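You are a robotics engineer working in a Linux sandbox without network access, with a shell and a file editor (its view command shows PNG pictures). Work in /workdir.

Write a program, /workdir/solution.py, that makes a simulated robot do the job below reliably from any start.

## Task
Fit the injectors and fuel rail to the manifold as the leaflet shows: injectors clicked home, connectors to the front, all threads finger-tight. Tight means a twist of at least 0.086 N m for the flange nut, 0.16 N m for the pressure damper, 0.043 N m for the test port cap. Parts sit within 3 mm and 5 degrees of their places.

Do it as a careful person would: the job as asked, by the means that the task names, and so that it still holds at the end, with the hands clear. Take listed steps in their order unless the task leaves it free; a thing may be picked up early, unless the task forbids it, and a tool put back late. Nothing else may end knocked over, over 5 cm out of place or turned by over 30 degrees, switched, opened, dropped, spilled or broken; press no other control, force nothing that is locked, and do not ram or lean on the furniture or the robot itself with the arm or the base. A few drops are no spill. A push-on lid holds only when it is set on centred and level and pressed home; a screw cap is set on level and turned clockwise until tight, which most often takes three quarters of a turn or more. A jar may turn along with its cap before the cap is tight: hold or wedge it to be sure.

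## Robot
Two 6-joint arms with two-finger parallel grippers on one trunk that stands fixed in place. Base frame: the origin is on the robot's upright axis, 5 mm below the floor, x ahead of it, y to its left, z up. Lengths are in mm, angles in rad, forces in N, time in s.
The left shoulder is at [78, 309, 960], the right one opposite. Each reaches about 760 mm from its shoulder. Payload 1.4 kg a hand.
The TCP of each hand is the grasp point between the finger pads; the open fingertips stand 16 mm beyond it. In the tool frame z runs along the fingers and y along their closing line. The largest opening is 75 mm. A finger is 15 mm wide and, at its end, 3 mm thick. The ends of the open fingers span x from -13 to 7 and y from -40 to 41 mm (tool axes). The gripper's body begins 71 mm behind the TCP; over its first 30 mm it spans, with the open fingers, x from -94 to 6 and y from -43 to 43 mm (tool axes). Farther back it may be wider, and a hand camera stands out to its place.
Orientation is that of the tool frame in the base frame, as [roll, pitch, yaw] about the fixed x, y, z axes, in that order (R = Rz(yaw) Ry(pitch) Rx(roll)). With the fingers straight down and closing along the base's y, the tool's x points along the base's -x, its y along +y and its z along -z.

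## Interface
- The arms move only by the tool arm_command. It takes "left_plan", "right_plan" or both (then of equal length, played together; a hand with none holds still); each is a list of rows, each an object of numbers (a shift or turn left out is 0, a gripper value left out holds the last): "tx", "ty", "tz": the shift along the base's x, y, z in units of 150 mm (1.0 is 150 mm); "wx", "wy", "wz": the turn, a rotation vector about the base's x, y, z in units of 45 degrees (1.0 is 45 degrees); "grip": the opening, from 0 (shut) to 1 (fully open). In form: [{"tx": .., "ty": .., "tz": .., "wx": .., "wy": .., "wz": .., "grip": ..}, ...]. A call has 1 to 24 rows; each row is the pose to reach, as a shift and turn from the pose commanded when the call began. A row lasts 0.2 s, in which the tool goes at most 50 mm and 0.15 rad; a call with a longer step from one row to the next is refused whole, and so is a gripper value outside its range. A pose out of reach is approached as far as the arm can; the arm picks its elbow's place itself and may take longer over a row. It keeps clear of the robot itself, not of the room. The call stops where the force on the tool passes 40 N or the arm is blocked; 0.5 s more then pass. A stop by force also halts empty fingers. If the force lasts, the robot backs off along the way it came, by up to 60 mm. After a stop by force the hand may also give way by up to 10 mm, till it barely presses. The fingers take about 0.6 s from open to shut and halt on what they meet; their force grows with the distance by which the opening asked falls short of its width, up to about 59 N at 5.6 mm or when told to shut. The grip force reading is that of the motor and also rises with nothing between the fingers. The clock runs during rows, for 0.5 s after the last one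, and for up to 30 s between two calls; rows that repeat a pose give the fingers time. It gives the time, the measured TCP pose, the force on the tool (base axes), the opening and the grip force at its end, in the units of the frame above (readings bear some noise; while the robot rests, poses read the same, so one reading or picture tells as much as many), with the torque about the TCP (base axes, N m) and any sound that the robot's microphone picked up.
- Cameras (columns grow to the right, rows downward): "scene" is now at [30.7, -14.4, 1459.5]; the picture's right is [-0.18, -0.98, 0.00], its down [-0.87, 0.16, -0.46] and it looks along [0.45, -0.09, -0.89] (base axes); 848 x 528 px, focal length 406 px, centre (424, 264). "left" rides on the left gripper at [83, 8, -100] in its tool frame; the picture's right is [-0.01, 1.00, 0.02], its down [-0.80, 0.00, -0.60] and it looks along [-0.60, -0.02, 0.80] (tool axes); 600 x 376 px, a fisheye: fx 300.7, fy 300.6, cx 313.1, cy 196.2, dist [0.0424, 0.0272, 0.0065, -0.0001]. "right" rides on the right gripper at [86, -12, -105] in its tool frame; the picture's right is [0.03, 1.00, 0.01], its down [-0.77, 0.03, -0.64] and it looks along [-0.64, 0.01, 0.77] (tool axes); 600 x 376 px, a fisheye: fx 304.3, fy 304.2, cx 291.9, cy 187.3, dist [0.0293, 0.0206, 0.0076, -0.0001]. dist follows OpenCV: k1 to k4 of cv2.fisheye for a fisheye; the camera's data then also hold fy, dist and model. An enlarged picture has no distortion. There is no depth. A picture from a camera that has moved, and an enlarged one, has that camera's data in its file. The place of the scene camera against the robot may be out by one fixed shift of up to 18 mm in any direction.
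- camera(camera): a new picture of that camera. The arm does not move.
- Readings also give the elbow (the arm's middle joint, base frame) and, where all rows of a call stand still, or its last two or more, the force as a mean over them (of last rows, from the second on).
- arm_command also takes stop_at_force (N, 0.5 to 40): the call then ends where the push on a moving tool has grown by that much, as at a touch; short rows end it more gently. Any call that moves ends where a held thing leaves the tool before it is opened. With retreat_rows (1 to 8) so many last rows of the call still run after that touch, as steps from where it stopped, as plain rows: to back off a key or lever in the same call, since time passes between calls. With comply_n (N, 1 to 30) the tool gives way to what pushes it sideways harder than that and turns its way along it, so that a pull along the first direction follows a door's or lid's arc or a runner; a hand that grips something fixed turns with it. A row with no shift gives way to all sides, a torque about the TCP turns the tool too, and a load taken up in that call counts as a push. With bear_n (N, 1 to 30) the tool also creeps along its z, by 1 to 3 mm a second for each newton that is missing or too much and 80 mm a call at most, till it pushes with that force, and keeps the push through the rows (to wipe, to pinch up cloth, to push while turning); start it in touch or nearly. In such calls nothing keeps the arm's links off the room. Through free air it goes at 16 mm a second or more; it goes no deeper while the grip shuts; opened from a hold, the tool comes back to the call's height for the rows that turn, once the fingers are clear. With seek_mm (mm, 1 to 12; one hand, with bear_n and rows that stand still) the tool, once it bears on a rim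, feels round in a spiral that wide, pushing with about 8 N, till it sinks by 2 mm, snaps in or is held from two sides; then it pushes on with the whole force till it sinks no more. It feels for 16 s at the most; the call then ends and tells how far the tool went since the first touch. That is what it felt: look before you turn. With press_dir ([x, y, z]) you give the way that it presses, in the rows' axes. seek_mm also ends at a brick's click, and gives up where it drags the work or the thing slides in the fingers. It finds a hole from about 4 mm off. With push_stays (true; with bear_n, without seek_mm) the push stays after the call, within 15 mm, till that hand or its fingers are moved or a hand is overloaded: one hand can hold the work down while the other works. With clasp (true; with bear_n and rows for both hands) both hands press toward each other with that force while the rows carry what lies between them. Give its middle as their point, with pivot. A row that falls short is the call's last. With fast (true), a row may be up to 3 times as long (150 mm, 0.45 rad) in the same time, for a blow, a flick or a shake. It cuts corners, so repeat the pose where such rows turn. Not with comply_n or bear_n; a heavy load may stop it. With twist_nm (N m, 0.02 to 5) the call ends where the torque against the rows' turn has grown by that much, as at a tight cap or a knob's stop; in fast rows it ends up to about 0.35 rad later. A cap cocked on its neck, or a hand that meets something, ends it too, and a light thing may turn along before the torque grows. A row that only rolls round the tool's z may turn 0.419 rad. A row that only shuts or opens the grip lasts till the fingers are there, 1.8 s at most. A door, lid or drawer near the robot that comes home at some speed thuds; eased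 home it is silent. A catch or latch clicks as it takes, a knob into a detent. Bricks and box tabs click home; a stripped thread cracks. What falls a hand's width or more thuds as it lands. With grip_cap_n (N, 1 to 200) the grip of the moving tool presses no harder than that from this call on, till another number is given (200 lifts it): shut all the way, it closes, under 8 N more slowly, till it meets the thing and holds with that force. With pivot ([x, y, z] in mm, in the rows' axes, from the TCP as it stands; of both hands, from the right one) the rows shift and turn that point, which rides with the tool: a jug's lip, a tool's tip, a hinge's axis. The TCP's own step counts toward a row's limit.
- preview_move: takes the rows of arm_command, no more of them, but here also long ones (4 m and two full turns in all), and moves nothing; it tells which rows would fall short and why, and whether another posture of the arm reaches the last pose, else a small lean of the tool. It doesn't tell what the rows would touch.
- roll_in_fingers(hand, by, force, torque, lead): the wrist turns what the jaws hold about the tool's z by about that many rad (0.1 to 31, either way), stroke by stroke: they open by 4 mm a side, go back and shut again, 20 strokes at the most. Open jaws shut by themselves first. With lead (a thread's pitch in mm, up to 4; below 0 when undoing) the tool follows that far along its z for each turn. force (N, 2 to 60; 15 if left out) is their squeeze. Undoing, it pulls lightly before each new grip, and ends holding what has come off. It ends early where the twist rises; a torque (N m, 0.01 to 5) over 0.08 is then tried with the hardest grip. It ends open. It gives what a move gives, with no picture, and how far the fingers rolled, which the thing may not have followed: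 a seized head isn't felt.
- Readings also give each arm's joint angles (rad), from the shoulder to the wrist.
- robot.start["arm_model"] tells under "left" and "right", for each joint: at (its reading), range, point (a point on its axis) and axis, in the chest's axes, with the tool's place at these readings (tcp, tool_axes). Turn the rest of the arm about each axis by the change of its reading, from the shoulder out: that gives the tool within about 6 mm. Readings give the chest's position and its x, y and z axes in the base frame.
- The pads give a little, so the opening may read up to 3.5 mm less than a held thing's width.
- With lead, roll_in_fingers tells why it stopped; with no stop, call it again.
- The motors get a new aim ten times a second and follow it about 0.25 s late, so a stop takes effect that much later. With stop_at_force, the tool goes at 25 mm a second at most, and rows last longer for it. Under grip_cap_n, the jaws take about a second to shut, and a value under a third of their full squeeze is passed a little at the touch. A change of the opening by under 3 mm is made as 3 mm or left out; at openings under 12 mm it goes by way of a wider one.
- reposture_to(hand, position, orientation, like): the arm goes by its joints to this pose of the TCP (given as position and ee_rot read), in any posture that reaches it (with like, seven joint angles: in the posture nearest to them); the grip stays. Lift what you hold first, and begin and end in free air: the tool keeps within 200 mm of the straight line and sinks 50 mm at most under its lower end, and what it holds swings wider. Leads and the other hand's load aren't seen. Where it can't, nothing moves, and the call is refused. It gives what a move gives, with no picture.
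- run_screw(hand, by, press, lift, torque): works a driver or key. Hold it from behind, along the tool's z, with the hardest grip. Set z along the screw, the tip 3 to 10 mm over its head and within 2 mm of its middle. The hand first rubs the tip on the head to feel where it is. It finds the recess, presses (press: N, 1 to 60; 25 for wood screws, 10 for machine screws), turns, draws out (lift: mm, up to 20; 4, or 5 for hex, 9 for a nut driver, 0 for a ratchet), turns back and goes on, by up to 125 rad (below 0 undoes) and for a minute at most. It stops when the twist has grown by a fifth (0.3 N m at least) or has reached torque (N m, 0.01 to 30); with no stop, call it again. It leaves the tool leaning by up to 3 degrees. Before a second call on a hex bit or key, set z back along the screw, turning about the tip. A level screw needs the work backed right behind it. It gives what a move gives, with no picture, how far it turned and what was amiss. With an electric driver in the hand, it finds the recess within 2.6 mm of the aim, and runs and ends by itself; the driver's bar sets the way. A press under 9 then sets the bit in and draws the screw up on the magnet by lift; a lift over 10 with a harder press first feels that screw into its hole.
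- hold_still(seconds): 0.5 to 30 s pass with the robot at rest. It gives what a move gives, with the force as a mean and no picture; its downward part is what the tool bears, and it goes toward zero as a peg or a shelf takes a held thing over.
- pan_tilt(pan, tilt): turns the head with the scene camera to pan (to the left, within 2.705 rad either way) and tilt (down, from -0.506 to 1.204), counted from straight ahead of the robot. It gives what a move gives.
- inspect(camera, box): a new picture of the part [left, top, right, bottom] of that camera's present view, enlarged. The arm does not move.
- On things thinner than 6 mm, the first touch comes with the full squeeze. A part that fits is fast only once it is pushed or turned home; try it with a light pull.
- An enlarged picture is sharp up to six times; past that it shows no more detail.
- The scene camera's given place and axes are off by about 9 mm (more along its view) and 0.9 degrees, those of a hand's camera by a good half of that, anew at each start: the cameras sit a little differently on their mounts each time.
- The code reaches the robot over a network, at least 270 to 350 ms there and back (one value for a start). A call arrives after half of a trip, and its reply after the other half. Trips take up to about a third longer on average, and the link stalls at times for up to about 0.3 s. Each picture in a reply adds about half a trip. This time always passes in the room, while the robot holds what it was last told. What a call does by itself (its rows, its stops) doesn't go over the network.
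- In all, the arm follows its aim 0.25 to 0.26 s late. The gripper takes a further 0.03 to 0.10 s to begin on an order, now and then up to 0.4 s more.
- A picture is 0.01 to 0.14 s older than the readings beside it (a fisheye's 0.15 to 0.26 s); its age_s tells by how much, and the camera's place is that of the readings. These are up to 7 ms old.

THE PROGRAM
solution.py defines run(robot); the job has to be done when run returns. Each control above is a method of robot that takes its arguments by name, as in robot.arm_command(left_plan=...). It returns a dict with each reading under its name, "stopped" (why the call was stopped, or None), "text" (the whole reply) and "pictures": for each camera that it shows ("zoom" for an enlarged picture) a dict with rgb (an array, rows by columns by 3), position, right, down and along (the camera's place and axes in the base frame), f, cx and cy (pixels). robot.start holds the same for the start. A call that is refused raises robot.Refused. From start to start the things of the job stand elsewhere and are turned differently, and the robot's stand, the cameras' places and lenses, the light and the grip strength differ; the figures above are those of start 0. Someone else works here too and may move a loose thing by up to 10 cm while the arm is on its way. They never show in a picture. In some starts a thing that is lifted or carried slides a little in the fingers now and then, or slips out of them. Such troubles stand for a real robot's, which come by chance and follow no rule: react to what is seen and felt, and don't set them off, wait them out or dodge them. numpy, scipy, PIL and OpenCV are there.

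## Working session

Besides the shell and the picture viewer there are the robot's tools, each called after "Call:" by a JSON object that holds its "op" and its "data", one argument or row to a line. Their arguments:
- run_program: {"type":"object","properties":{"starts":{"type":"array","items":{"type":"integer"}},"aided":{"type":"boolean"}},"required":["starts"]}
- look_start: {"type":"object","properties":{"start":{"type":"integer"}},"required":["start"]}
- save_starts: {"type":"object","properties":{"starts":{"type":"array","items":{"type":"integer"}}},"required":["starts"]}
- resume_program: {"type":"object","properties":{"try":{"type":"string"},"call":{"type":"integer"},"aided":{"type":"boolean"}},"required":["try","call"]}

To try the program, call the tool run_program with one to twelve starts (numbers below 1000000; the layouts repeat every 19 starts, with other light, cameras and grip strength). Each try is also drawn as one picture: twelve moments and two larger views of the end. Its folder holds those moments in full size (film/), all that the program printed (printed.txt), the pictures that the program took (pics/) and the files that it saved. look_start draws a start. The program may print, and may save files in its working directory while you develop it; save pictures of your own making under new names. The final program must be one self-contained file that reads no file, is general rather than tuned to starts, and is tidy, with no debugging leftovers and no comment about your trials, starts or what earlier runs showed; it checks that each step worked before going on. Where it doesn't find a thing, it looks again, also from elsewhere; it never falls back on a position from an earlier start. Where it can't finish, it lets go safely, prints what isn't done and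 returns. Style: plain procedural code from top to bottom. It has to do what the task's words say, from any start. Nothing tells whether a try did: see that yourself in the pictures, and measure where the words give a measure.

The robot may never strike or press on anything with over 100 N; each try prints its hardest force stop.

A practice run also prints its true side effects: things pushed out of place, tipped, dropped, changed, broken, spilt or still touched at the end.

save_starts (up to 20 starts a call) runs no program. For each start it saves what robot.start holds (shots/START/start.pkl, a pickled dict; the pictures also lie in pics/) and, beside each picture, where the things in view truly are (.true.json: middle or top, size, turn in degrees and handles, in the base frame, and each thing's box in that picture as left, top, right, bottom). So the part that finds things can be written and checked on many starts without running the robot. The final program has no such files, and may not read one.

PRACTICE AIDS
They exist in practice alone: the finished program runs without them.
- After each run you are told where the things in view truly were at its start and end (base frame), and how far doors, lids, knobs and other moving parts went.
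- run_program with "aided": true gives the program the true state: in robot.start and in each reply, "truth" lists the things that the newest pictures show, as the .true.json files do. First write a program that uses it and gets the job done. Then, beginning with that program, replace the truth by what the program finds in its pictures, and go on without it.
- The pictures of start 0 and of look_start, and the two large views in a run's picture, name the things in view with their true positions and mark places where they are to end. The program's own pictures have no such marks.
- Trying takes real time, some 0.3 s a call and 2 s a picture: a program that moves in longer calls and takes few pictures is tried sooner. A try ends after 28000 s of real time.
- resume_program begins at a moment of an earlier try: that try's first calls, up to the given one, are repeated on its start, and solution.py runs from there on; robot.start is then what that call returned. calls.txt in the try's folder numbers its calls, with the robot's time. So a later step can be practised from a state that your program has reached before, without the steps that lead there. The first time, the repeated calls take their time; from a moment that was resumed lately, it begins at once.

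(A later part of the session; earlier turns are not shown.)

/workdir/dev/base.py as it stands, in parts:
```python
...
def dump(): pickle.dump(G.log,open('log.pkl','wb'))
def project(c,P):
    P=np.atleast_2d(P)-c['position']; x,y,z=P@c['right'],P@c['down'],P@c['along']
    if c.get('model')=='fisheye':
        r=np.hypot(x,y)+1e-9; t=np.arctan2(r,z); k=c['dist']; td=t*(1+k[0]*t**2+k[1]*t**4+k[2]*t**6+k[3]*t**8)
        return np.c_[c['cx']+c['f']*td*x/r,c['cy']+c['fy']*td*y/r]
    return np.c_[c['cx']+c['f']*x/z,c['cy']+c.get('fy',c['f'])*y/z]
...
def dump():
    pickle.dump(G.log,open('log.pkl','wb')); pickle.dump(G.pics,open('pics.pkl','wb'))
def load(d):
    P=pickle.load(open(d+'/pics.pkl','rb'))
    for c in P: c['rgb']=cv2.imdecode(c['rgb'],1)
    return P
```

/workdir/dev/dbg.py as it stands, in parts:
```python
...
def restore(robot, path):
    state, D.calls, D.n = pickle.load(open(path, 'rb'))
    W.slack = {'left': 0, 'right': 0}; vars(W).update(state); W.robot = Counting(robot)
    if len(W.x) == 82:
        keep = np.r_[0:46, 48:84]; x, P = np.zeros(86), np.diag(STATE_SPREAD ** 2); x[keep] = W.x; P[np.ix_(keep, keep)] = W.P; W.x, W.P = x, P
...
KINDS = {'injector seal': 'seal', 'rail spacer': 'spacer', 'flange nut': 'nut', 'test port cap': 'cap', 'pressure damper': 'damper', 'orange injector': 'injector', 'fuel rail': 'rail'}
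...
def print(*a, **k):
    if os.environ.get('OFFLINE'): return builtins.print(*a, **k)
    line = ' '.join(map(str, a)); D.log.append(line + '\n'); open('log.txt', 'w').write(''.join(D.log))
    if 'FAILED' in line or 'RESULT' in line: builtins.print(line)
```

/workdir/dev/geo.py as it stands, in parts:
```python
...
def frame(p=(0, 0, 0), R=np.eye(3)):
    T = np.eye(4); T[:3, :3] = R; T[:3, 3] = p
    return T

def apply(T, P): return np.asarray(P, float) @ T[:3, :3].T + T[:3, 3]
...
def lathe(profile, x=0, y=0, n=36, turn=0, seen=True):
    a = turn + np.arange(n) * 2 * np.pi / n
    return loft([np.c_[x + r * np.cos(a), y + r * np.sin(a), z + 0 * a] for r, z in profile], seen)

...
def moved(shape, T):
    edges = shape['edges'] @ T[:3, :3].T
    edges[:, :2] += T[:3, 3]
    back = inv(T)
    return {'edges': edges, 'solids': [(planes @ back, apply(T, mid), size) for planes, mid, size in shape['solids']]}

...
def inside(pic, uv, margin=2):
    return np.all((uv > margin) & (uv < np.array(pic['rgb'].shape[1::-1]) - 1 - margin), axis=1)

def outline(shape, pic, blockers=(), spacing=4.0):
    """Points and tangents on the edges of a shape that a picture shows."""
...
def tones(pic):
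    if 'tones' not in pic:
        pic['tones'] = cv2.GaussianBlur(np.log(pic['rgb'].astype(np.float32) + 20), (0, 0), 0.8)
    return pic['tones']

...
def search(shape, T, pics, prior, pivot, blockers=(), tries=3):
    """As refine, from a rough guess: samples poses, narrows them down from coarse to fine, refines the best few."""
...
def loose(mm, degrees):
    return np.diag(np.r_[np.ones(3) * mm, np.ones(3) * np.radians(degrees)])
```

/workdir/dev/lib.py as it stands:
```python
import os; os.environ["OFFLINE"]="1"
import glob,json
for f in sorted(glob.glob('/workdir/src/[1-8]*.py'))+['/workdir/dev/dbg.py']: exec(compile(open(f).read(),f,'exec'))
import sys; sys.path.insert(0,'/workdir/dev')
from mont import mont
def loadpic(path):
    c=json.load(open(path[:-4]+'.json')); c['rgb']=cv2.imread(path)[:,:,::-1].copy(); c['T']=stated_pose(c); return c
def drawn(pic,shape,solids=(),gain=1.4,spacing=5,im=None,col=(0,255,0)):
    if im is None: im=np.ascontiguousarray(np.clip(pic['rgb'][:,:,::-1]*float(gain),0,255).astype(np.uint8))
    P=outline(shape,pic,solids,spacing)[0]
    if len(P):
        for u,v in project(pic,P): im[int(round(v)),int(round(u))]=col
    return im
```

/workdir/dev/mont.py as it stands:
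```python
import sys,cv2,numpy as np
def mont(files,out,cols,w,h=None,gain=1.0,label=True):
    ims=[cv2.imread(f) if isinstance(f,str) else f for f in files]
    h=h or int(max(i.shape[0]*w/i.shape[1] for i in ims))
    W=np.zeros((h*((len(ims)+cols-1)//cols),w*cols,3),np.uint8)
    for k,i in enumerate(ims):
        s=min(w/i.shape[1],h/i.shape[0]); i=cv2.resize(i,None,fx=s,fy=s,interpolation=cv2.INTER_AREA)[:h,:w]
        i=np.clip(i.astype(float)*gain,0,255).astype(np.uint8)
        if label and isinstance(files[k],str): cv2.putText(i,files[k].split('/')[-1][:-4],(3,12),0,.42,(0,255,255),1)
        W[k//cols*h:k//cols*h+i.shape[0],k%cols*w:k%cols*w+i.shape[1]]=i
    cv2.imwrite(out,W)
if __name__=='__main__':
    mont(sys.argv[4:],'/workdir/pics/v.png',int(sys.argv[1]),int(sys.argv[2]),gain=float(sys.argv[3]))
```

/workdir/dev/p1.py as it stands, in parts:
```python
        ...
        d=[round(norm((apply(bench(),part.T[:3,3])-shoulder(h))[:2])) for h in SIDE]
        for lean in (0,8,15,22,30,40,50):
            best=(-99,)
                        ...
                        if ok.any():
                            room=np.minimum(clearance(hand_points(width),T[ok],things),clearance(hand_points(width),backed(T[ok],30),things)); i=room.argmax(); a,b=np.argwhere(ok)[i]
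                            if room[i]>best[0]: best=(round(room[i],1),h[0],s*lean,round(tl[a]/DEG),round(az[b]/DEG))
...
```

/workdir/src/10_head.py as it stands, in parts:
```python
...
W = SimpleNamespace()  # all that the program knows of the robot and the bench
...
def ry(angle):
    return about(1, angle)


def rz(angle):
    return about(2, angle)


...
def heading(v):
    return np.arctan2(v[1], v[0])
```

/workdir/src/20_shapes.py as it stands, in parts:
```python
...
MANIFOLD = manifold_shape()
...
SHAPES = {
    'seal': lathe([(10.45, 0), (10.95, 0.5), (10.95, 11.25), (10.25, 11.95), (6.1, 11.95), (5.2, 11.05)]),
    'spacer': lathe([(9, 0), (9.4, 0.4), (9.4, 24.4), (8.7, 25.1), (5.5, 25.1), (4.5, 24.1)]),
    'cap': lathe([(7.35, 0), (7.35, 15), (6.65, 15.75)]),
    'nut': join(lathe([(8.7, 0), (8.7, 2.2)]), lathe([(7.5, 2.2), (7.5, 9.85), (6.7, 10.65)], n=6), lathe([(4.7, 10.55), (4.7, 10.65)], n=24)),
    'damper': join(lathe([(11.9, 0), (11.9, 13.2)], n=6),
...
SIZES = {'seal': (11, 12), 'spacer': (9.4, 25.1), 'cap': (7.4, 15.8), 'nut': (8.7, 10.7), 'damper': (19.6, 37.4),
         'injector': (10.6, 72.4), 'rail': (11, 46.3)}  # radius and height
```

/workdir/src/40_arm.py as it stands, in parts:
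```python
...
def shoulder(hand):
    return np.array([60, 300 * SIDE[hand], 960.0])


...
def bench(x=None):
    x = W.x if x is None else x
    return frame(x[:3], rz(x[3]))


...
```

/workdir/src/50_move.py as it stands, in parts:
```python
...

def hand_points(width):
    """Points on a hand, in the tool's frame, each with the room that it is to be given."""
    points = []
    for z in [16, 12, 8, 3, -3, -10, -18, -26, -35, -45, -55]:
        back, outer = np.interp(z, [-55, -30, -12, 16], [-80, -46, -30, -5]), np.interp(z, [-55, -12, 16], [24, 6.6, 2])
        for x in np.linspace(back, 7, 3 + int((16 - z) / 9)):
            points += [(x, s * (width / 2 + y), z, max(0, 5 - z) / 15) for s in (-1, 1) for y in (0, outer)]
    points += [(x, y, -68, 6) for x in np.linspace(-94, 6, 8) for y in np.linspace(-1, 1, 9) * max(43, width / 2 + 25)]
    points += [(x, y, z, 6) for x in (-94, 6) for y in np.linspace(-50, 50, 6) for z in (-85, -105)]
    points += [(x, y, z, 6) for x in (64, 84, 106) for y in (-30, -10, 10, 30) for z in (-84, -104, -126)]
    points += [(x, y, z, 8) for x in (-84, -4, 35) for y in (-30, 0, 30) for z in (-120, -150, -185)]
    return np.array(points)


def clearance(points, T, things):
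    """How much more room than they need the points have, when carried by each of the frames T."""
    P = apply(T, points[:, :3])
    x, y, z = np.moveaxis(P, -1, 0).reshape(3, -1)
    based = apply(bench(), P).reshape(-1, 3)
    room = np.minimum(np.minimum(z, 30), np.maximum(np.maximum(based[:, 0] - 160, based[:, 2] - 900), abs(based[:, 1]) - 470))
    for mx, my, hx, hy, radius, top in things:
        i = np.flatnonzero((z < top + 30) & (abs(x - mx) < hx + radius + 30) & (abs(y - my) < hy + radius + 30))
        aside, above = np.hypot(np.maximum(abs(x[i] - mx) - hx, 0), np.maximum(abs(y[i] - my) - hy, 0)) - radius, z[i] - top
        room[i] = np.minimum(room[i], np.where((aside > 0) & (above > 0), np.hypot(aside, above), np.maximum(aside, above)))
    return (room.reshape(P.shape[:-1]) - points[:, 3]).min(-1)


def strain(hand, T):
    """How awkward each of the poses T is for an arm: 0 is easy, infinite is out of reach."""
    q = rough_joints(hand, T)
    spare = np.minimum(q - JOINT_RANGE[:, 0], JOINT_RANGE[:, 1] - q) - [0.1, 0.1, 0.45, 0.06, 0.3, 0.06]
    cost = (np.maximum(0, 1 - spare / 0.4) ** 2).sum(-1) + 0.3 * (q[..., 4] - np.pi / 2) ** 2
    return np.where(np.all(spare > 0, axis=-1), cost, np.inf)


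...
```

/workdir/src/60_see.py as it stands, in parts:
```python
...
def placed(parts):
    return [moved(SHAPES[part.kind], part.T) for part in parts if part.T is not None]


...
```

Call:
{"op": "resume_program", "data": {
  "try": "022_start13",
  "call": 63
}}

```text
start 13: the program ran to its end; ended at 197 s after 54 calls; force stops 1, the hardest at 44 N; side effects: none; picture: runs/034_start13/film.png
truly, at the start (base frame, mm): injector seal middle [544.0, 277.0, 754.0], turned -76.0 degrees; injector seal middle [335.0, 572.0, 754.0], turned 20.0 degrees; injector seal middle [513.0, -194.0, 754.0], turned -178.0 degrees; injector seal middle [498.0, 393.0, 754.0], turned -166.0 degrees; fuel rail middle [342.0, 86.0, 777.0], turned -87.0 degrees; rail spacer middle [497.0, -306.0, 761.0], turned -17.0 degrees; rail spacer middle [673.0, -174.0, 761.0], turned 76.0 degrees; orange injector middle [368.0, 344.0, 790.0], turned 28.0 degrees; orange injector middle [412.0, 337.0, 790.0], turned -169.0 degrees; orange injector middle [455.0, 338.0, 790.0], turned -151.0 degrees; orange injector middle [503.0, 341.0, 790.0], turned -165.0 degrees; flange nut middle [482.0, 447.0, 753.0], turned -52.0 degrees; flange nut middle [603.0, -59.0, 753.0], turned 68.0 degrees; pressure damper middle [410.0, -172.0, 767.0], turned -159.0 degrees; test port cap middle [345.0, -112.0, 756.0], turned -155.0 degrees
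truly, at the end (base frame, mm): injector seal middle [544.0, 277.0, 754.0], turned -76.0 degrees; injector seal middle [335.0, 572.0, 754.0], turned 20.0 degrees; injector seal middle [513.0, -194.0, 754.0], turned -178.0 degrees; injector seal middle [498.0, 393.0, 754.0], turned -166.0 degrees; fuel rail middle [342.0, 86.0, 777.0], turned -87.0 degrees; rail spacer middle [497.0, -306.0, 761.0], turned -17.0 degrees; rail spacer middle [673.0, -174.0, 761.0], turned 76.0 degrees; orange injector middle [368.0, 344.0, 790.0], turned 28.0 degrees; orange injector middle [412.0, 337.0, 790.0], turned -169.0 degrees; orange injector middle [455.0, 338.0, 790.0], turned -151.0 degrees; orange injector middle [503.0, 341.0, 790.0], turned -165.0 degrees; flange nut middle [482.0, 447.0, 753.0], turned -52.0 degrees; flange nut middle [603.0, -59.0, 753.0], turned 68.0 degrees; pressure damper middle [410.0, -172.0, 767.0], turned -159.0 degrees; test port cap middle [345.0, -112.0, 756.0], turned -155.0 degrees; leaflet middle [740.0, 123.0, 881.0], turned -90.0 degrees
[117] FAILED Trouble('a pose is out of reach') ['main:1069', 'glide:683', 'joints_for:517']
```

```bash
cd /workdir && cat runs/034_start13/log.txt
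```

```text
[69] -25 4 stud top in tool [-25.93   3.62  -4.99] [1.7, -1.1, 6.4]
[75] -45 6 stud top in tool [-46.27   6.51 -27.55] [0.1, 0.4, 2.9]
[83] -68 8 stud top in tool [-67.83   7.74 -42.48] [-0.1, 0.3, 4.4]
[89] -88 10 stud top in tool [-87.98   9.56 -50.44] [-4.6, 0.3, 4.8]
[97] -30 26 stud top in tool [-30.19  26.33 -51.81] [0.0, 0.2, 1.1]
[105] -30 36 stud top in tool [-30.65  34.85 -61.4 ] [0.1, 0.2, 1.1]
[112] stopped: stopped in row 4 (left hand): the force on the tool passed its limit at 44 N (the readings are from after the stop); the commanded pose is now the measured one
[112]   text: stops so far: 1, the hardest at 44 N
[113]   text: stops so far: 1, the hardest at 44 N
[113] 14 0 stud top in tool [ 10.9   -1.44 -24.11] [0.2, 0.7, 6.1]
[114]   text: stops so far: 1, the hardest at 44 N
[115]   text: stops so far: 1, the hardest at 44 N
[116]   text: stops so far: 1, the hardest at 44 N
[117]   text: stops so far: 1, the hardest at 44 N
[117] FAILED Trouble('a pose is out of reach') ['main:1069', 'glide:683', 'joints_for:517']
[117] CHECKPOINT end real 35
```

```bash
cd /workdir
python - <<'EOF'
import re
s=open('/workdir/src/50_move.py').read()
a=s.index('def hand_points'); b=s.index('def clearance')
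s=s[:a]+'''def hand_points(width):
    """Points on a hand, in the tool's frame, each with the room that it is to be given."""
    points = []
    for z in [16, 12, 8, 3, -3, -10, -18, -26, -34, -42, -50, -60]:
        back, outer = np.interp(z, [-50, -42, -30, -12, 16], [-93, -65, -46, -30, -5]), np.interp(z, [-55, -12, 16], [24, 6.6, 2])
        for x in np.linspace(back, 7, 3 + int((16 - z) / 9)):
            points += [(x, s * (width / 2 + y), z, max(0, 5 - z) / 15) for s in (-1, 1) for y in (0, outer)]
    points += [(x, y, -73, 6) for x in np.linspace(-92, 4, 8) for y in np.linspace(-1, 1, 7) * max(41, width / 2 + 22)]
    points += [(x, y, -88, 8) for x in (-90, -44, 2) for y in (-39, 0, 39)] + [(-86, 0, -104, 22)]
    points += [(-44, 0, z, 34) for z in range(-105, -190, -20)]
    points += [(x, 0, -122, 11) for x in range(-10, 75, 12)] + [(84, y, -122, 19) for y in (-11, 11)]
    return np.array(points)


# Balls that cover the motors at the wrist, in the frame of the link that bears them.
WRIST = np.array([(x, y, z, 25) for x in (-78, -52) for y in (-14, 14) for z in (-14, 14)]
                 + [(x, y, z, 27) for x in (-14, 14) for y in (-22, 22) for z in (-90, -58, -20)], float)


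def wrist_frame(hand, T):
    """The frame of the wrist's link for each of the tool's frames T."""
    middle = apply(T, (-44, 0, -166.7))
    swing = heading((middle - apply(inv(bench()), shoulder(hand))).T).T
    return frame(middle, rz(swing) @ ry(np.arctan2(np.cos(swing) * T[..., 0, 2] + np.sin(swing) * T[..., 1, 2], T[..., 2, 2])))


'''+s[b:]
a=s.index('def strain')
s=s[:a]+'''def room_for(hand, points, T, things):
    return np.minimum(clearance(points, T, things), clearance(WRIST, wrist_frame(hand, T), things))


'''+s[a:]
open('/workdir/src/50_move.py','w').write(s)
s=open('/workdir/dev/p1.py').read()
s=s.replace('clearance(hand_points','room_for(h,hand_points').replace('for lean in (0,8,15,22,30,40,50)','for lean in (0,12,24,36,48)')
open('/workdir/dev/p1.py','w').write(s)
EOF
time python dev/p1.py
```

```text
0 spacer (136, 47) [653, 667] -4.9 l 0 52 290 | -4.3 l -12 52 305 | -4.0 l -24 32 20 | -4.3 r 36 24 330 | -10.6 l -48 36 340
1 seal (-83, 438) [698, 688] -4.0 l 0 52 5 | -4.0 l -12 52 15 | -4.0 l -24 44 45 | -4.0 r -36 -8 175 | -4.0 l -48 -16 115
1 cap (117, -115) [924, 449] -4.0 r 0 -12 55 | -4.0 r -12 4 35 | -4.0 r -24 4 350 | -4.0 r -36 20 340 | -4.0 r 48 0 0
2 seal (180, 288) [661, 756] -4.0 l 0 44 335 | -4.0 l -12 44 345 | -4.0 l -24 -16 110 | -4.0 l -36 -8 80 | -4.0 l -48 -16 75
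6 nut (261, -346) [1052, 684] -4.0 r 0 48 0 | -4.0 r -12 44 0 | -4.0 r -24 40 5 | -4.0 r -36 0 75 | -4.0 r -48 0 55
6 cap (183, -69) [801, 583] -4.0 r 0 24 25 | -4.0 r -12 -8 100 | -4.0 r -24 -20 90 | -4.0 r -36 -12 70 | -4.0 r 48 0 325
6 damper (142, -86) [781, 540] -4.0 r 0 -4 125 | -4.0 r -12 4 115 | -4.0 r -24 16 5 | -4.0 r -36 20 0 | -4.0 r 48 -16 320
7 nut (270, 149) [679, 778] -4.0 l 0 48 330 | -4.0 l -12 48 340 | -4.0 l -24 44 355 | -4.0 l -36 0 80 | -4.0 l -48 0 55
8 spacer (275, -284) [978, 724] -4.0 r 0 60 0 | -4.0 r -12 60 0 | -4.0 r -24 56 0 | -4.0 r -36 44 35 | -4.0 r -48 -4 110
8 nut (170, -40) [737, 630] -4.0 r 0 36 345 | -4.0 r -12 40 350 | -4.0 r -24 36 100 | -4.0 r 36 4 320 | -11.6 r 48 20 320
8 cap (141, -135) [778, 587] -4.0 r 0 -36 245 | -4.0 r -12 24 0 | -4.0 r 24 -28 270 | -4.0 r 36 -20 280 | -4.0 r 48 0 310
10 spacer (120, -118) [712, 589] -4.6 r 0 24 25 | -4.0 r -12 20 40 | -4.0 r -24 12 45 | -5.4 r 36 12 345 | -4.6 r 48 -4 330
12 damper (130, -122) [677, 634] -4.0 r 0 36 10 | -4.0 r -12 36 30 | -4.0 l -24 36 15 | -4.0 r 36 0 315 | -4.0 r 48 -20 305
12 cap (155, 22) [633, 720] -4.0 l 0 36 0 | -4.0 l -12 32 5 | -4.0 l -24 24 5 | -4.4 l -36 16 15 | -8.2 l -48 16 35
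16 seal (170, 137) [623, 746] -4.0 l 0 36 330 | -4.0 l -12 36 340 | -4.0 l -24 -16 85 | -4.0 l -36 -8 60 | -4.0 l -48 -16 55
16 nut (129, 172) [575, 736] -4.0 l 0 24 325 | -4.0 l -12 0 95 | -4.0 l -24 0 45 | -4.0 l 36 16 240 | -5.0 l -48 52 320
17 seal (145, 344) [786, 652] -4.0 r 0 44 70 | -4.0 r -12 40 75 | -4.0 r -24 -16 165 | -4.0 r -36 -8 140 | -4.0 r -48 -16 130
17 damper (-83, -223) [772, 197] -4.0 r 0 -40 0 | -4.0 r -12 -40 325 | -4.0 r -24 -32 325 | -4.0 r -36 -28 330 | -4.0 r 48 -24 0
18 seal (182, -362) [1032, 683] -4.0 r 0 48 330 | -4.0 r -12 48 0 | -4.0 r -24 40 5 | -4.0 r -36 -8 85 | -4.0 r -48 -16 70
18 damper (153, -32) [776, 631] -4.0 r 0 36 0 | -4.0 r -12 40 0 | -4.0 r -24 20 60 | -4.3 r -36 52 25 | -6.0 r 48 20 335
real	1m17.425s
user	1m16.241s
sys	0m1.149s
```

```bash
cd /workdir && python - <<'EOF'
s=open('/workdir/src/50_move.py').read()
a=s.index('def clearance'); b=s.index('def room_for')
s=s[:a]+'''def clearance(points, T, things):
    """How much more room than they need the points have, up to 20 mm, when carried by each of the frames T."""
    P = apply(T, points[:, :3]).astype(np.float32)
    based = apply(bench().astype(np.float32), P)
    room = np.minimum(P[..., 2], np.maximum(np.maximum(based[..., 0] - 160, based[..., 2] - 900), abs(based[..., 1]) - 470)).ravel()
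    x, y, z = np.moveaxis(P, -1, 0).reshape(3, -1)
    reach = np.resize(points[:, 3].astype(np.float32) + 20, len(x))
    for mx, my, hx, hy, radius, top in things:
        if abs(np.clip(mx, x.min(), x.max()) - mx) < hx + radius + 60 and abs(np.clip(my, y.min(), y.max()) - my) < hy + radius + 60:
            i = np.flatnonzero((abs(x - np.float32(mx)) - reach < hx + radius) & (abs(y - np.float32(my)) - reach < hy + radius))
            aside, above = np.hypot(np.maximum(abs(x[i] - mx) - hx, 0), np.maximum(abs(y[i] - my) - hy, 0)) - radius, z[i] - top
            room[i] = np.minimum(room[i], np.where((aside > 0) & (above > 0), np.hypot(aside, above), np.maximum(aside, above)))
    return np.minimum((room.reshape(P.shape[:-1]) - points[:, 3]).min(-1), 20)


'''+s[b:]
open('/workdir/src/50_move.py','w').write(s)
EOF
time python dev/p1.py
```

```text
0 spacer (136, 47) [653, 667] -4.9 l 0 52 290 | -4.3 l -12 52 305 | -4.0 l -24 32 20 | -4.3 r 36 24 330 | -10.6 l -48 36 340
1 seal (-83, 438) [698, 688] 6.0 l 0 52 5 | 2.8 l -12 52 15 | 0.1 r -24 40 100 | -0.6 r -36 0 170 | -2.6 r 48 0 315
1 cap (117, -115) [924, 449] 2.3 r 0 -4 5 | 3.0 r 12 -4 0 | 3.1 r 24 -8 0 | 3.6 r 36 0 15 | 2.2 r 48 -4 0
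2 seal (180, 288) [661, 756] 6.0 l 0 44 335 | 2.8 l 12 40 325 | 0.2 l 24 32 295 | -0.6 l -36 0 75 | -2.6 l -48 0 55
6 nut (261, -346) [1052, 684] 4.5 r 0 52 0 | 1.9 r 12 44 320 | -0.2 r -24 40 5 | -0.4 r 36 0 230 | -1.8 r -48 0 55
6 cap (183, -69) [801, 583] 7.3 r 0 24 30 | 6.9 r -12 16 45 | 5.5 r -24 4 55 | 3.5 r -36 -4 55 | 1.5 r 48 8 340
6 damper (142, -86) [781, 540] 9.0 r 0 16 340 | 16.1 r 12 16 15 | 17.4 r 24 16 10 | 13.6 r 36 20 10 | 10.5 r 48 24 10
7 nut (270, 149) [679, 778] 4.5 l 0 52 320 | 1.9 l 12 44 320 | -0.2 l 24 40 290 | -0.4 l 36 0 225 | -1.8 l -48 0 55
8 spacer (275, -284) [978, 724] 0.4 r 0 60 0 | -1.8 r 12 60 325 | 6.3 r -24 56 0 | 9.6 r 36 44 315 | 9.5 r 48 0 235
8 nut (170, -40) [737, 630] -1.8 r 0 40 345 | -0.8 r -12 44 350 | 0.2 r 24 24 345 | -1.8 r 36 12 330 | -11.6 r 48 20 320
8 cap (141, -135) [778, 587] 1.4 r 0 24 355 | 3.5 r 12 20 350 | 4.6 r 24 20 355 | 3.9 r 36 0 320 | 2.5 r 48 0 320
10 spacer (120, -118) [712, 589] -4.6 r 0 24 25 | -3.2 r -12 20 35 | -3.3 r -24 16 40 | -5.4 r 36 12 345 | -4.6 r 48 -4 330
12 damper (130, -122) [677, 634] -2.6 r 0 36 20 | -2.6 r -12 36 30 | -1.2 r 24 32 10 | 1.2 r 36 24 355 | 2.9 r 48 16 350
12 cap (155, 22) [633, 720] -0.5 l 0 36 0 | -0.2 l -12 32 355 | 3.4 l -24 24 5 | -4.4 l -36 16 15 | -8.2 l -48 16 35
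16 seal (170, 137) [623, 746] 3.3 l 0 36 340 | 2.9 l -12 36 340 | 0.4 l -24 24 20 | -0.6 l -36 0 50 | -2.6 l -48 0 40
16 nut (129, 172) [575, 736] 2.0 l 0 44 285 | 2.8 l -12 16 35 | 1.0 l -24 8 35 | -2.6 l 36 16 240 | -5.0 l -48 52 320
17 seal (145, 344) [786, 652] 6.0 r 0 52 10 | 2.8 r 12 44 5 | 0.5 r -24 -12 170 | -0.6 r -36 0 130 | -2.6 r 48 0 340
17 damper (-83, -223) [772, 197] 8.0 r 0 -32 0 | 8.5 r 12 -32 5 | 10.1 r 24 -20 15 | 8.2 r 36 -28 15 | 5.4 r 48 -12 25
18 seal (182, -362) [1032, 683] 6.0 r 0 52 0 | 2.8 r -12 52 0 | 0.1 r -24 40 5 | -0.6 r -36 0 80 | -2.6 r 48 0 225
18 damper (153, -32) [776, 631] 8.0 r 0 36 0 | 6.8 r 12 32 0 | -1.1 r 24 32 355 | -4.3 r -36 52 25 | -6.0 r 48 20 335
real	1m23.484s
user	1m22.569s
sys	0m1.104s
```

```bash
cd /workdir && python dev/mont.py 4 480 1.0 $(for i in $(seq 0 18); do echo shots/$i/pics/000_scene.png; done)
```

```text
(no output)
```

View /workdir/pics/v.png

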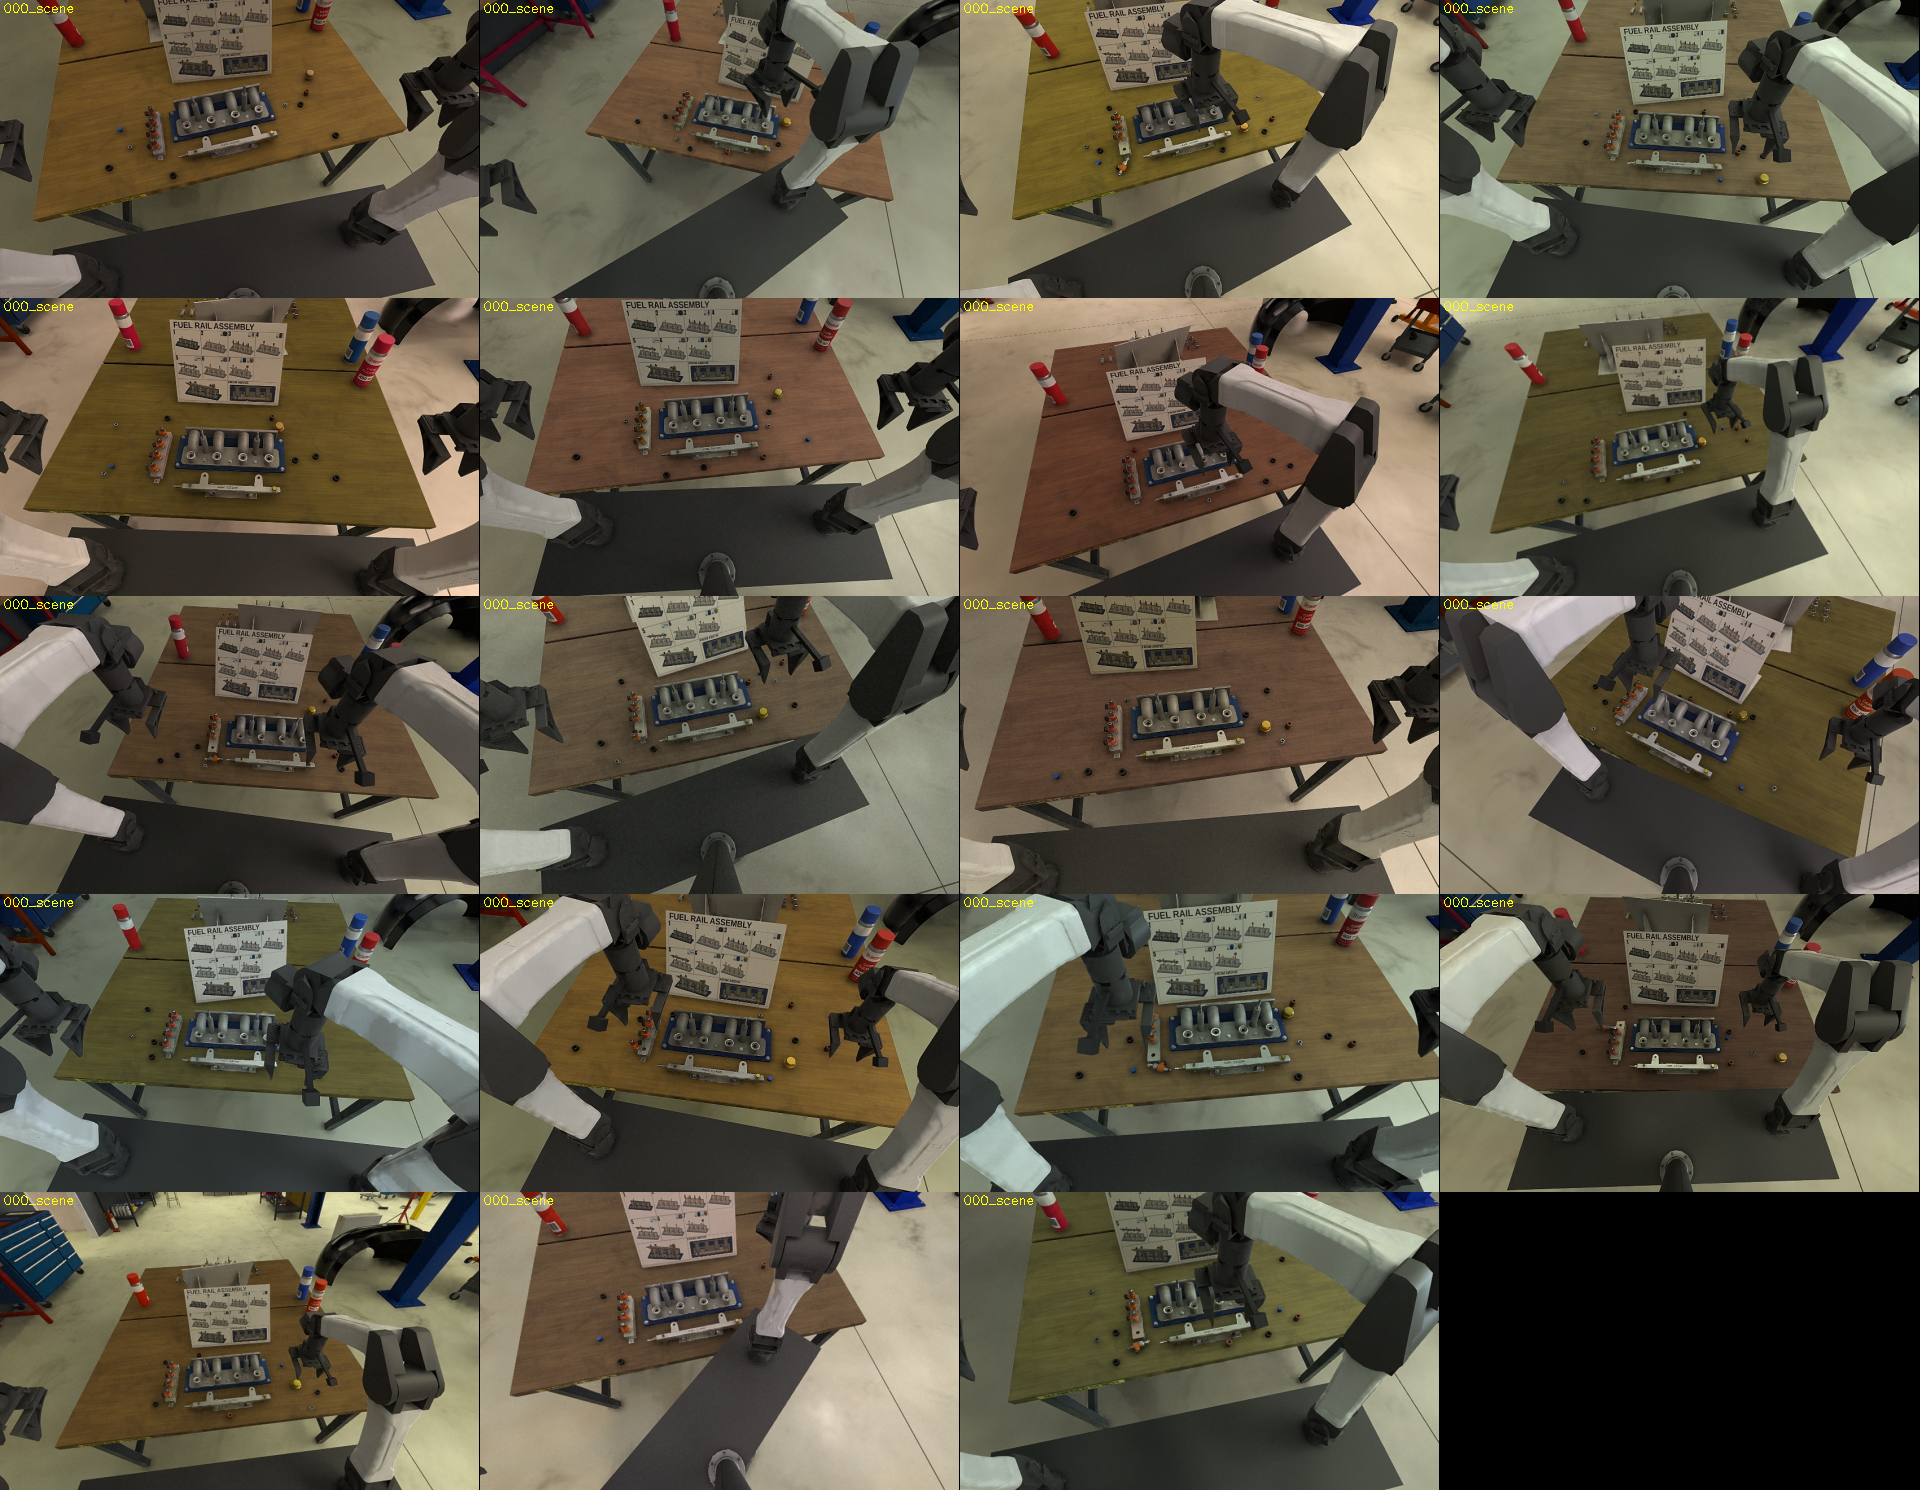

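```bash
cd /workdir && cat >> dev/lib.py <<'EOF'
def survey_data(n):
    restore(SimpleNamespace(start=None),f'/workdir/data/cal{n}.pkl')
    d=pickle.load(open(f'/workdir/data/survey{n}.pkl','rb'))
    for p in d['pics']: p['rgb']=cv2.imdecode(p.pop('jpg'),1)
    return d
EOF
cat > dev/p6.py <<'EOF'
exec(open('/workdir/dev/lib.py').read())
d=survey_data(int(sys.argv[1]))
print([(p['cam'],p['rgb'].shape,round(p['f'])) for p in d['pics']]); print([t for t in d['truth'] if t['name'] not in KINDS])
mont([p['rgb'][:,:,::-1] for p in d['pics']],'/workdir/pics/v.png',4,480,330,gain=1.5)
EOF
python dev/p6.py 6
```

```text
[('scene', (528, 848, 3), 366), ('scene', (528, 848, 3), 1891), ('scene', (528, 848, 3), 1676), ('scene', (528, 848, 3), 1596), ('scene', (528, 848, 3), 1679), ('scene', (528, 848, 3), 2146), ('scene', (528, 848, 3), 1951), ('scene', (528, 848, 3), 1891), ('scene', (528, 848, 3), 1970), ('right', (376, 600, 3), 298), ('right', (600, 600, 3), 743), ('left', (376, 600, 3), 315), ('left', (600, 600, 3), 704)]
[{'name': 'leaflet', 'centre': [788.0, -155.0, 870.0], 'size': [420.0, 193.0, 265.0], 'yaw': -94.0, 'tilt': 0, 'foot_top_z': [738.0, 1003.0]}]
```

View /workdir/pics/v.png

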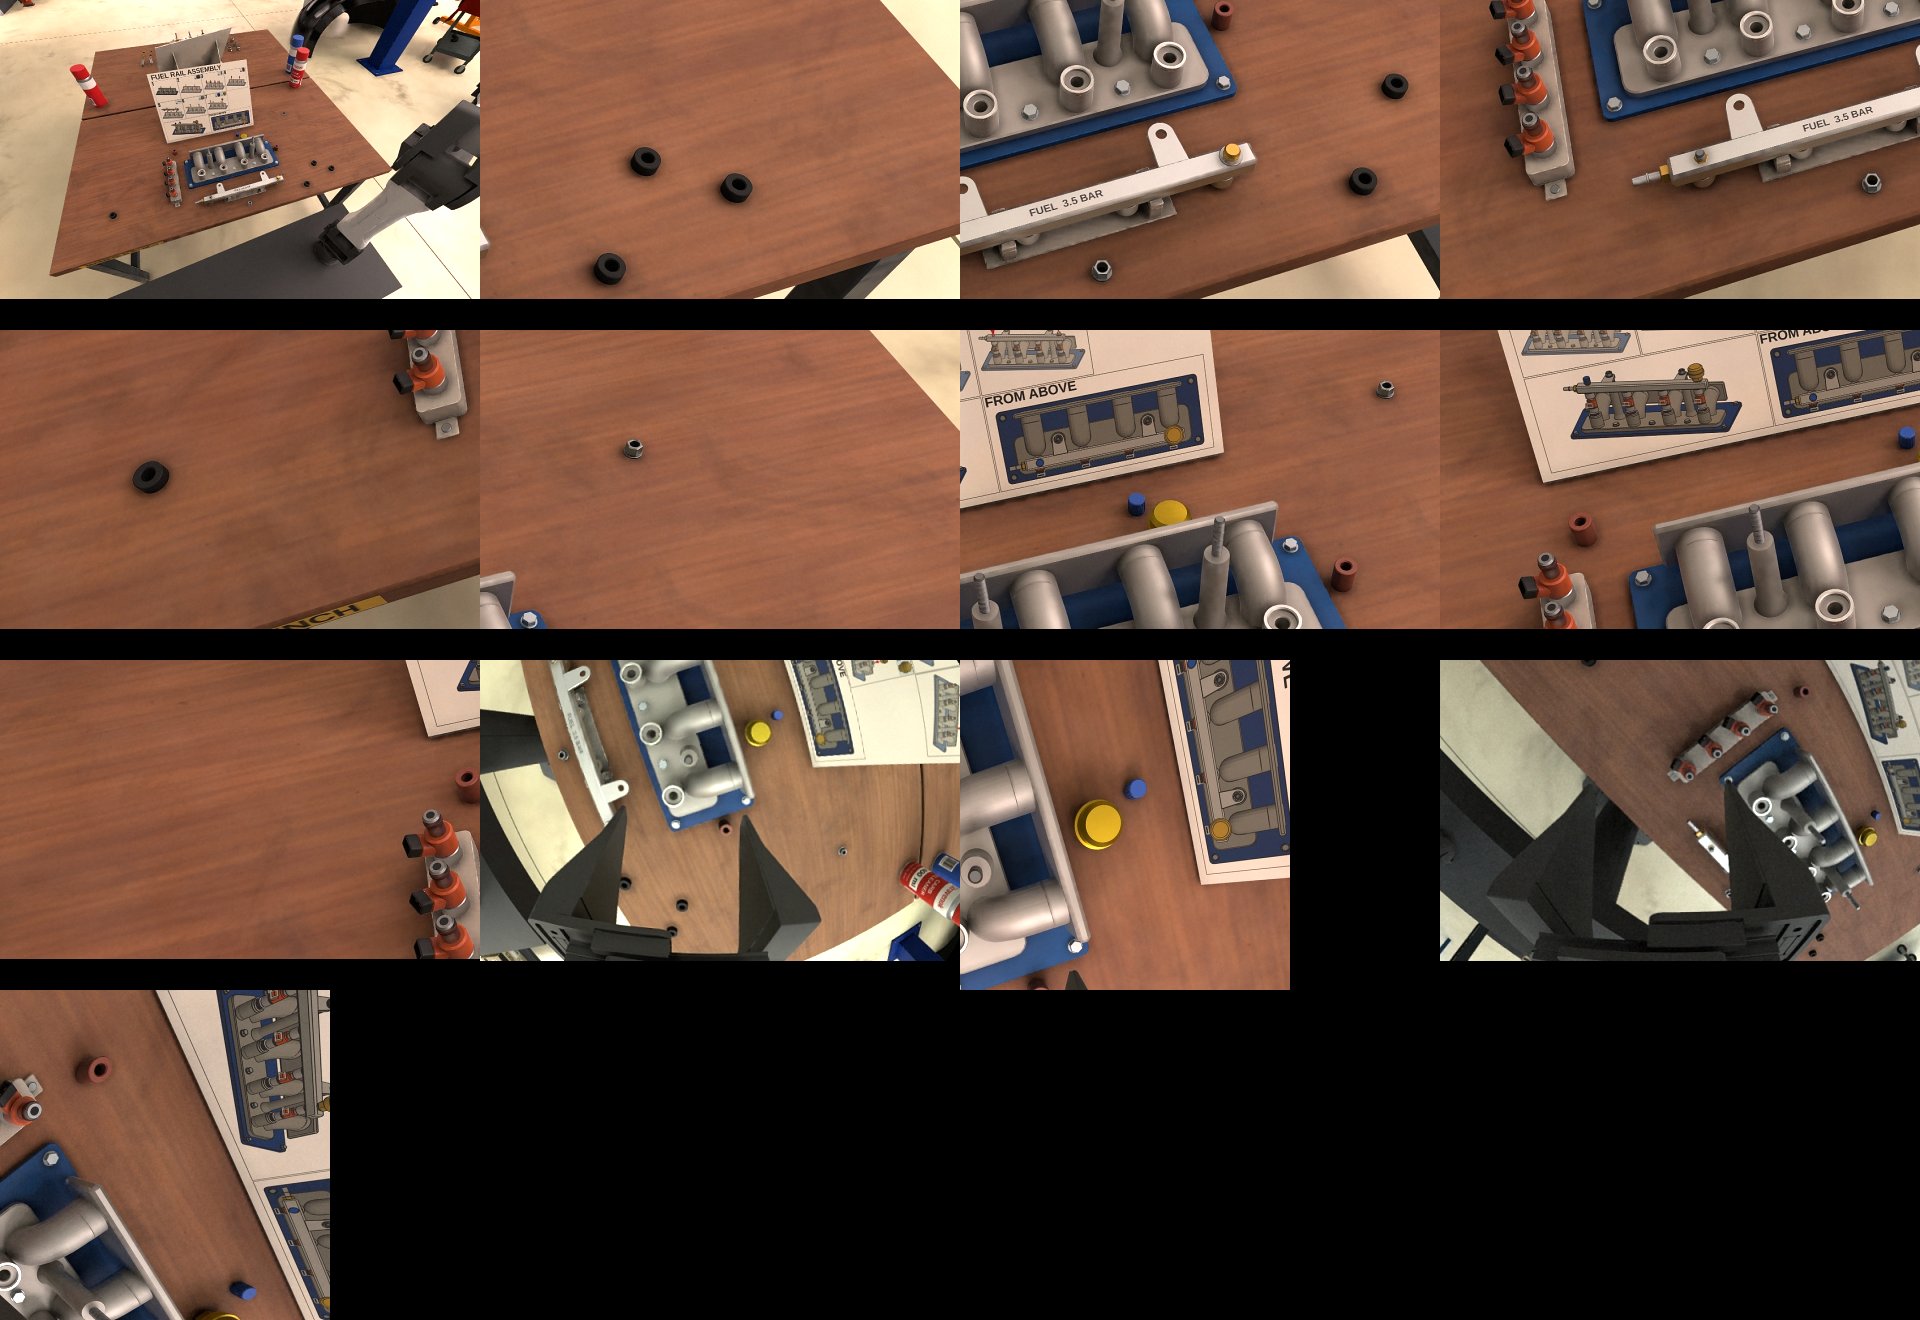

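```bash
cd /workdir && cat > dev/p7.py <<'EOF'
exec(open('/workdir/dev/lib.py').read())
rows=[]; crops={k:[] for k in SHAPES}
for n in range(19):
    d=survey_data(n)
    for pic in d['pics'][1:]:
        if 'dist' in pic: continue
        for part in W.parts:
            if part.kind=='rail' or part.kind=='injector' and part.T[0,3]<-20 or part.T[1,3]>300 and part.kind=='injector': continue
            mid=apply(part.T,(0,0,SIZES[part.kind][1]/2)); uv=project(pic,mid)
            if not inside(pic,uv,30)[0]: continue
            bl=MANIFOLD['solids']+pic['blockers']+sum([s['solids'] for s in placed(p for p in W.parts if p is not part)],[])
            f=search(SHAPES[part.kind],part.T,[pic],loose([3,3,.5],[.3,.3,{'injector':20,'nut':15,'damper':15}.get(part.kind,.01)]),mid,bl)
            full=len(outline(moved(SHAPES[part.kind],f.T),pic)[0])
            if f.count<0.6*full: continue
            E=apply(f.T,SHAPES[part.kind]['edges'][:,0])
            if part.kind=='injector': E=apply(f.T,lathe([(10,32),(10,51)])['edges'][:,0])
            m=np.zeros(pic['rgb'].shape[:2],np.uint8); cv2.fillConvexPoly(m,cv2.convexHull(project(pic,E).astype(np.int32)),1); m=cv2.erode(m,np.ones((3,3),np.uint8))
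            t=tones(pic); c=np.median(t[m>0],0); ring=(cv2.dilate(m,np.ones((61,61),np.uint8))-cv2.dilate(m,np.ones((21,21),np.uint8)))>0; b=np.median(t[ring],0)
            rows.append((n,pic['cam'],part.kind,f.quality,f.count,c,b,norm(f.T[:2,3]-part.T[:2,3])))
            u,v=uv[0].astype(int); crops[part.kind].append(pic['rgb'][v-30:v+30,u-30:u+30,::-1])
pickle.dump(rows,open('/workdir/data/colours.pkl','wb'))
for k in SHAPES:
  for cam in (('scene',),('left','right')):
    r=[x for x in rows if x[2]==k and x[1] in cam]
    if not r: continue
    q=np.array([x[3] for x in r]); r=[x for x in r if x[3]>.3]; c=np.array([x[5] for x in r]); b=np.array([x[6] for x in r]); P=lambda v:np.percentile(v,[0,5,50,95,100]).round(2)
    print(k,cam[0],len(q),'q',np.sort(q)[:5].round(2),P(q)[2:],'r-g',P(c[:,0]-c[:,1]),'b-g',P(c[:,2]-c[:,1]),'L',P(c.mean(1)),'L-bg',P(c.mean(1)-b.mean(1)),'dev',P(norm(c-b,axis=1))[:2],'err',P([x[7] for x in r])[2:])
b=np.array([x[6] for x in rows if x[2]!='injector' and x[3]>.3]); print('table',P(b[:,0]-b[:,1]),P(b[:,2]-b[:,1]),P(b.mean(1)))
ims=[]
for k in crops:
    if crops[k]: ims+=[crops[k][i] for i in np.linspace(0,len(crops[k])-1,26).astype(int)]
mont(ims,'/workdir/pics/v.png',26,70)
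EOF
time python dev/p7.py
```

```text
seal scene 105 q [0.04 0.54 0.56 0.6  0.61] [0.7  0.74 0.76] r-g [-0.06 -0.04  0.04  0.09  0.1 ] b-g [-0.14 -0.12 -0.08 -0.02  0.  ] L [3.55 3.58 3.74 3.87 4.01] L-bg [-1.   -0.97 -0.68 -0.47 -0.38] dev [0.77 0.88] err [1.74 3.32 4.41]
seal left 10 q [0.57 0.59 0.6  0.62 0.63] [0.65 0.7  0.72] r-g [-0.01 -0.    0.03  0.07  0.08] b-g [-0.15 -0.13 -0.09 -0.04 -0.03] L [3.53 3.54 3.71 4.05 4.07] L-bg [-0.87 -0.84 -0.62 -0.43 -0.42] dev [0.8  0.82] err [2.27 3.8  3.91]
spacer scene 49 q [0.48 0.51 0.55 0.55 0.56] [0.61 0.68 0.7 ] r-g [0.25 0.25 0.34 0.47 0.51] b-g [-0.41 -0.4  -0.35 -0.24 -0.15] L [3.76 3.78 3.87 4.07 4.19] L-bg [-0.92 -0.79 -0.62 -0.32 -0.03] dev [0.13 0.57] err [1.78 3.33 4.82]
spacer left 13 q [0.46 0.48 0.55 0.55 0.55] [0.57 0.67 0.67] r-g [0.25 0.26 0.28 0.43 0.43] b-g [-0.41 -0.38 -0.28 -0.15 -0.14] L [3.48 3.52 3.94 4.33 4.43] L-bg [-0.81 -0.79 -0.25 -0.13 -0.12] dev [0.3  0.33] err [1.86 3.87 4.15]
cap scene 21 q [0.6  0.63 0.65 0.65 0.65] [0.68 0.7  0.72] r-g [-0.58 -0.57 -0.24 -0.12 -0.11] b-g [0.21 0.28 0.38 0.41 0.42] L [3.95 4.2  4.36 4.59 4.61] L-bg [-0.41 -0.35 -0.11  0.17  0.18] dev [0.68 0.73] err [1.72 2.55 3.72]
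cap left 6 q [0.58 0.58 0.6  0.61 0.62] [0.6  0.62 0.62] r-g [-0.38 -0.37 -0.33 -0.14 -0.1 ] b-g [0.28 0.29 0.37 0.45 0.45] L [3.71 3.83 4.29 4.65 4.69] L-bg [-0.66 -0.53 -0.02  0.13  0.15] dev [0.8 0.8] err [1.97 4.09 4.74]
nut scene 47 q [0.07 0.08 0.44 0.46 0.48] [0.54 0.62 0.63] r-g [-0.08 -0.05  0.05  0.11  0.12] b-g [-0.21 -0.18 -0.12 -0.06 -0.04] L [4.05 4.07 4.26 4.42 4.45] L-bg [-0.55 -0.42 -0.22  0.06  0.09] dev [0.22 0.26] err [1.83 3.19 4.88]
nut left 9 q [0.49 0.49 0.5  0.52 0.55] [0.55 0.59 0.59] r-g [-0.04 -0.03  0.01  0.08  0.11] b-g [-0.15 -0.15 -0.12 -0.04 -0.03] L [4.03 4.08 4.37 4.59 4.63] L-bg [-0.25 -0.21 -0.01  0.2   0.26] dev [0.25 0.27] err [1.49 2.46 2.75]
damper scene 24 q [0.09 0.1  0.63 0.65 0.66] [0.69 0.73 0.73] r-g [0.05 0.12 0.19 0.27 0.28] b-g [-1.03 -1.01 -0.76 -0.57 -0.47] L [4.25 4.28 4.49 4.65 4.67] L-bg [-0.23 -0.22 -0.08  0.22  0.32] dev [0.24 0.25] err [1.91 4.12 4.22]
damper left 6 q [0.55 0.57 0.57 0.63 0.71] [0.6  0.72 0.72] r-g [0.1  0.11 0.19 0.22 0.22] b-g [-1.1  -1.07 -0.84 -0.59 -0.56] L [3.9  3.91 4.39 4.56 4.58] L-bg [-0.76 -0.57  0.14  0.26  0.29] dev [0.24 0.27] err [2.17 3.31 3.67]
injector scene 102 q [0.5  0.5  0.5  0.51 0.51] [0.57 0.6  0.62] r-g [0.36 0.38 0.51 0.67 0.69] b-g [-0.8  -0.75 -0.55 -0.27 -0.22] L [3.99 4.05 4.21 4.35 4.4 ] L-bg [-0.54 -0.43 -0.25 -0.1  -0.06] dev [0.36 0.43] err [2.2  3.33 4.03]
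injector left 7 q [0.55 0.56 0.58 0.59 0.6 ] [0.59 0.62 0.63] r-g [0.29 0.29 0.34 0.46 0.48] b-g [-0.47 -0.46 -0.4  -0.28 -0.28] L [4.   4.02 4.11 4.21 4.21] L-bg [-0.42 -0.42 -0.33 -0.16 -0.14] dev [0.39 0.43] err [1.65 3.4  3.53]
table [0.01 0.02 0.19 0.34 0.38] [-0.72 -0.64 -0.35 -0.21 -0.09] [3.75 4.24 4.46 4.65 4.7 ]
real	0m26.402s
user	0m51.682s
sys	0m0.503s
```

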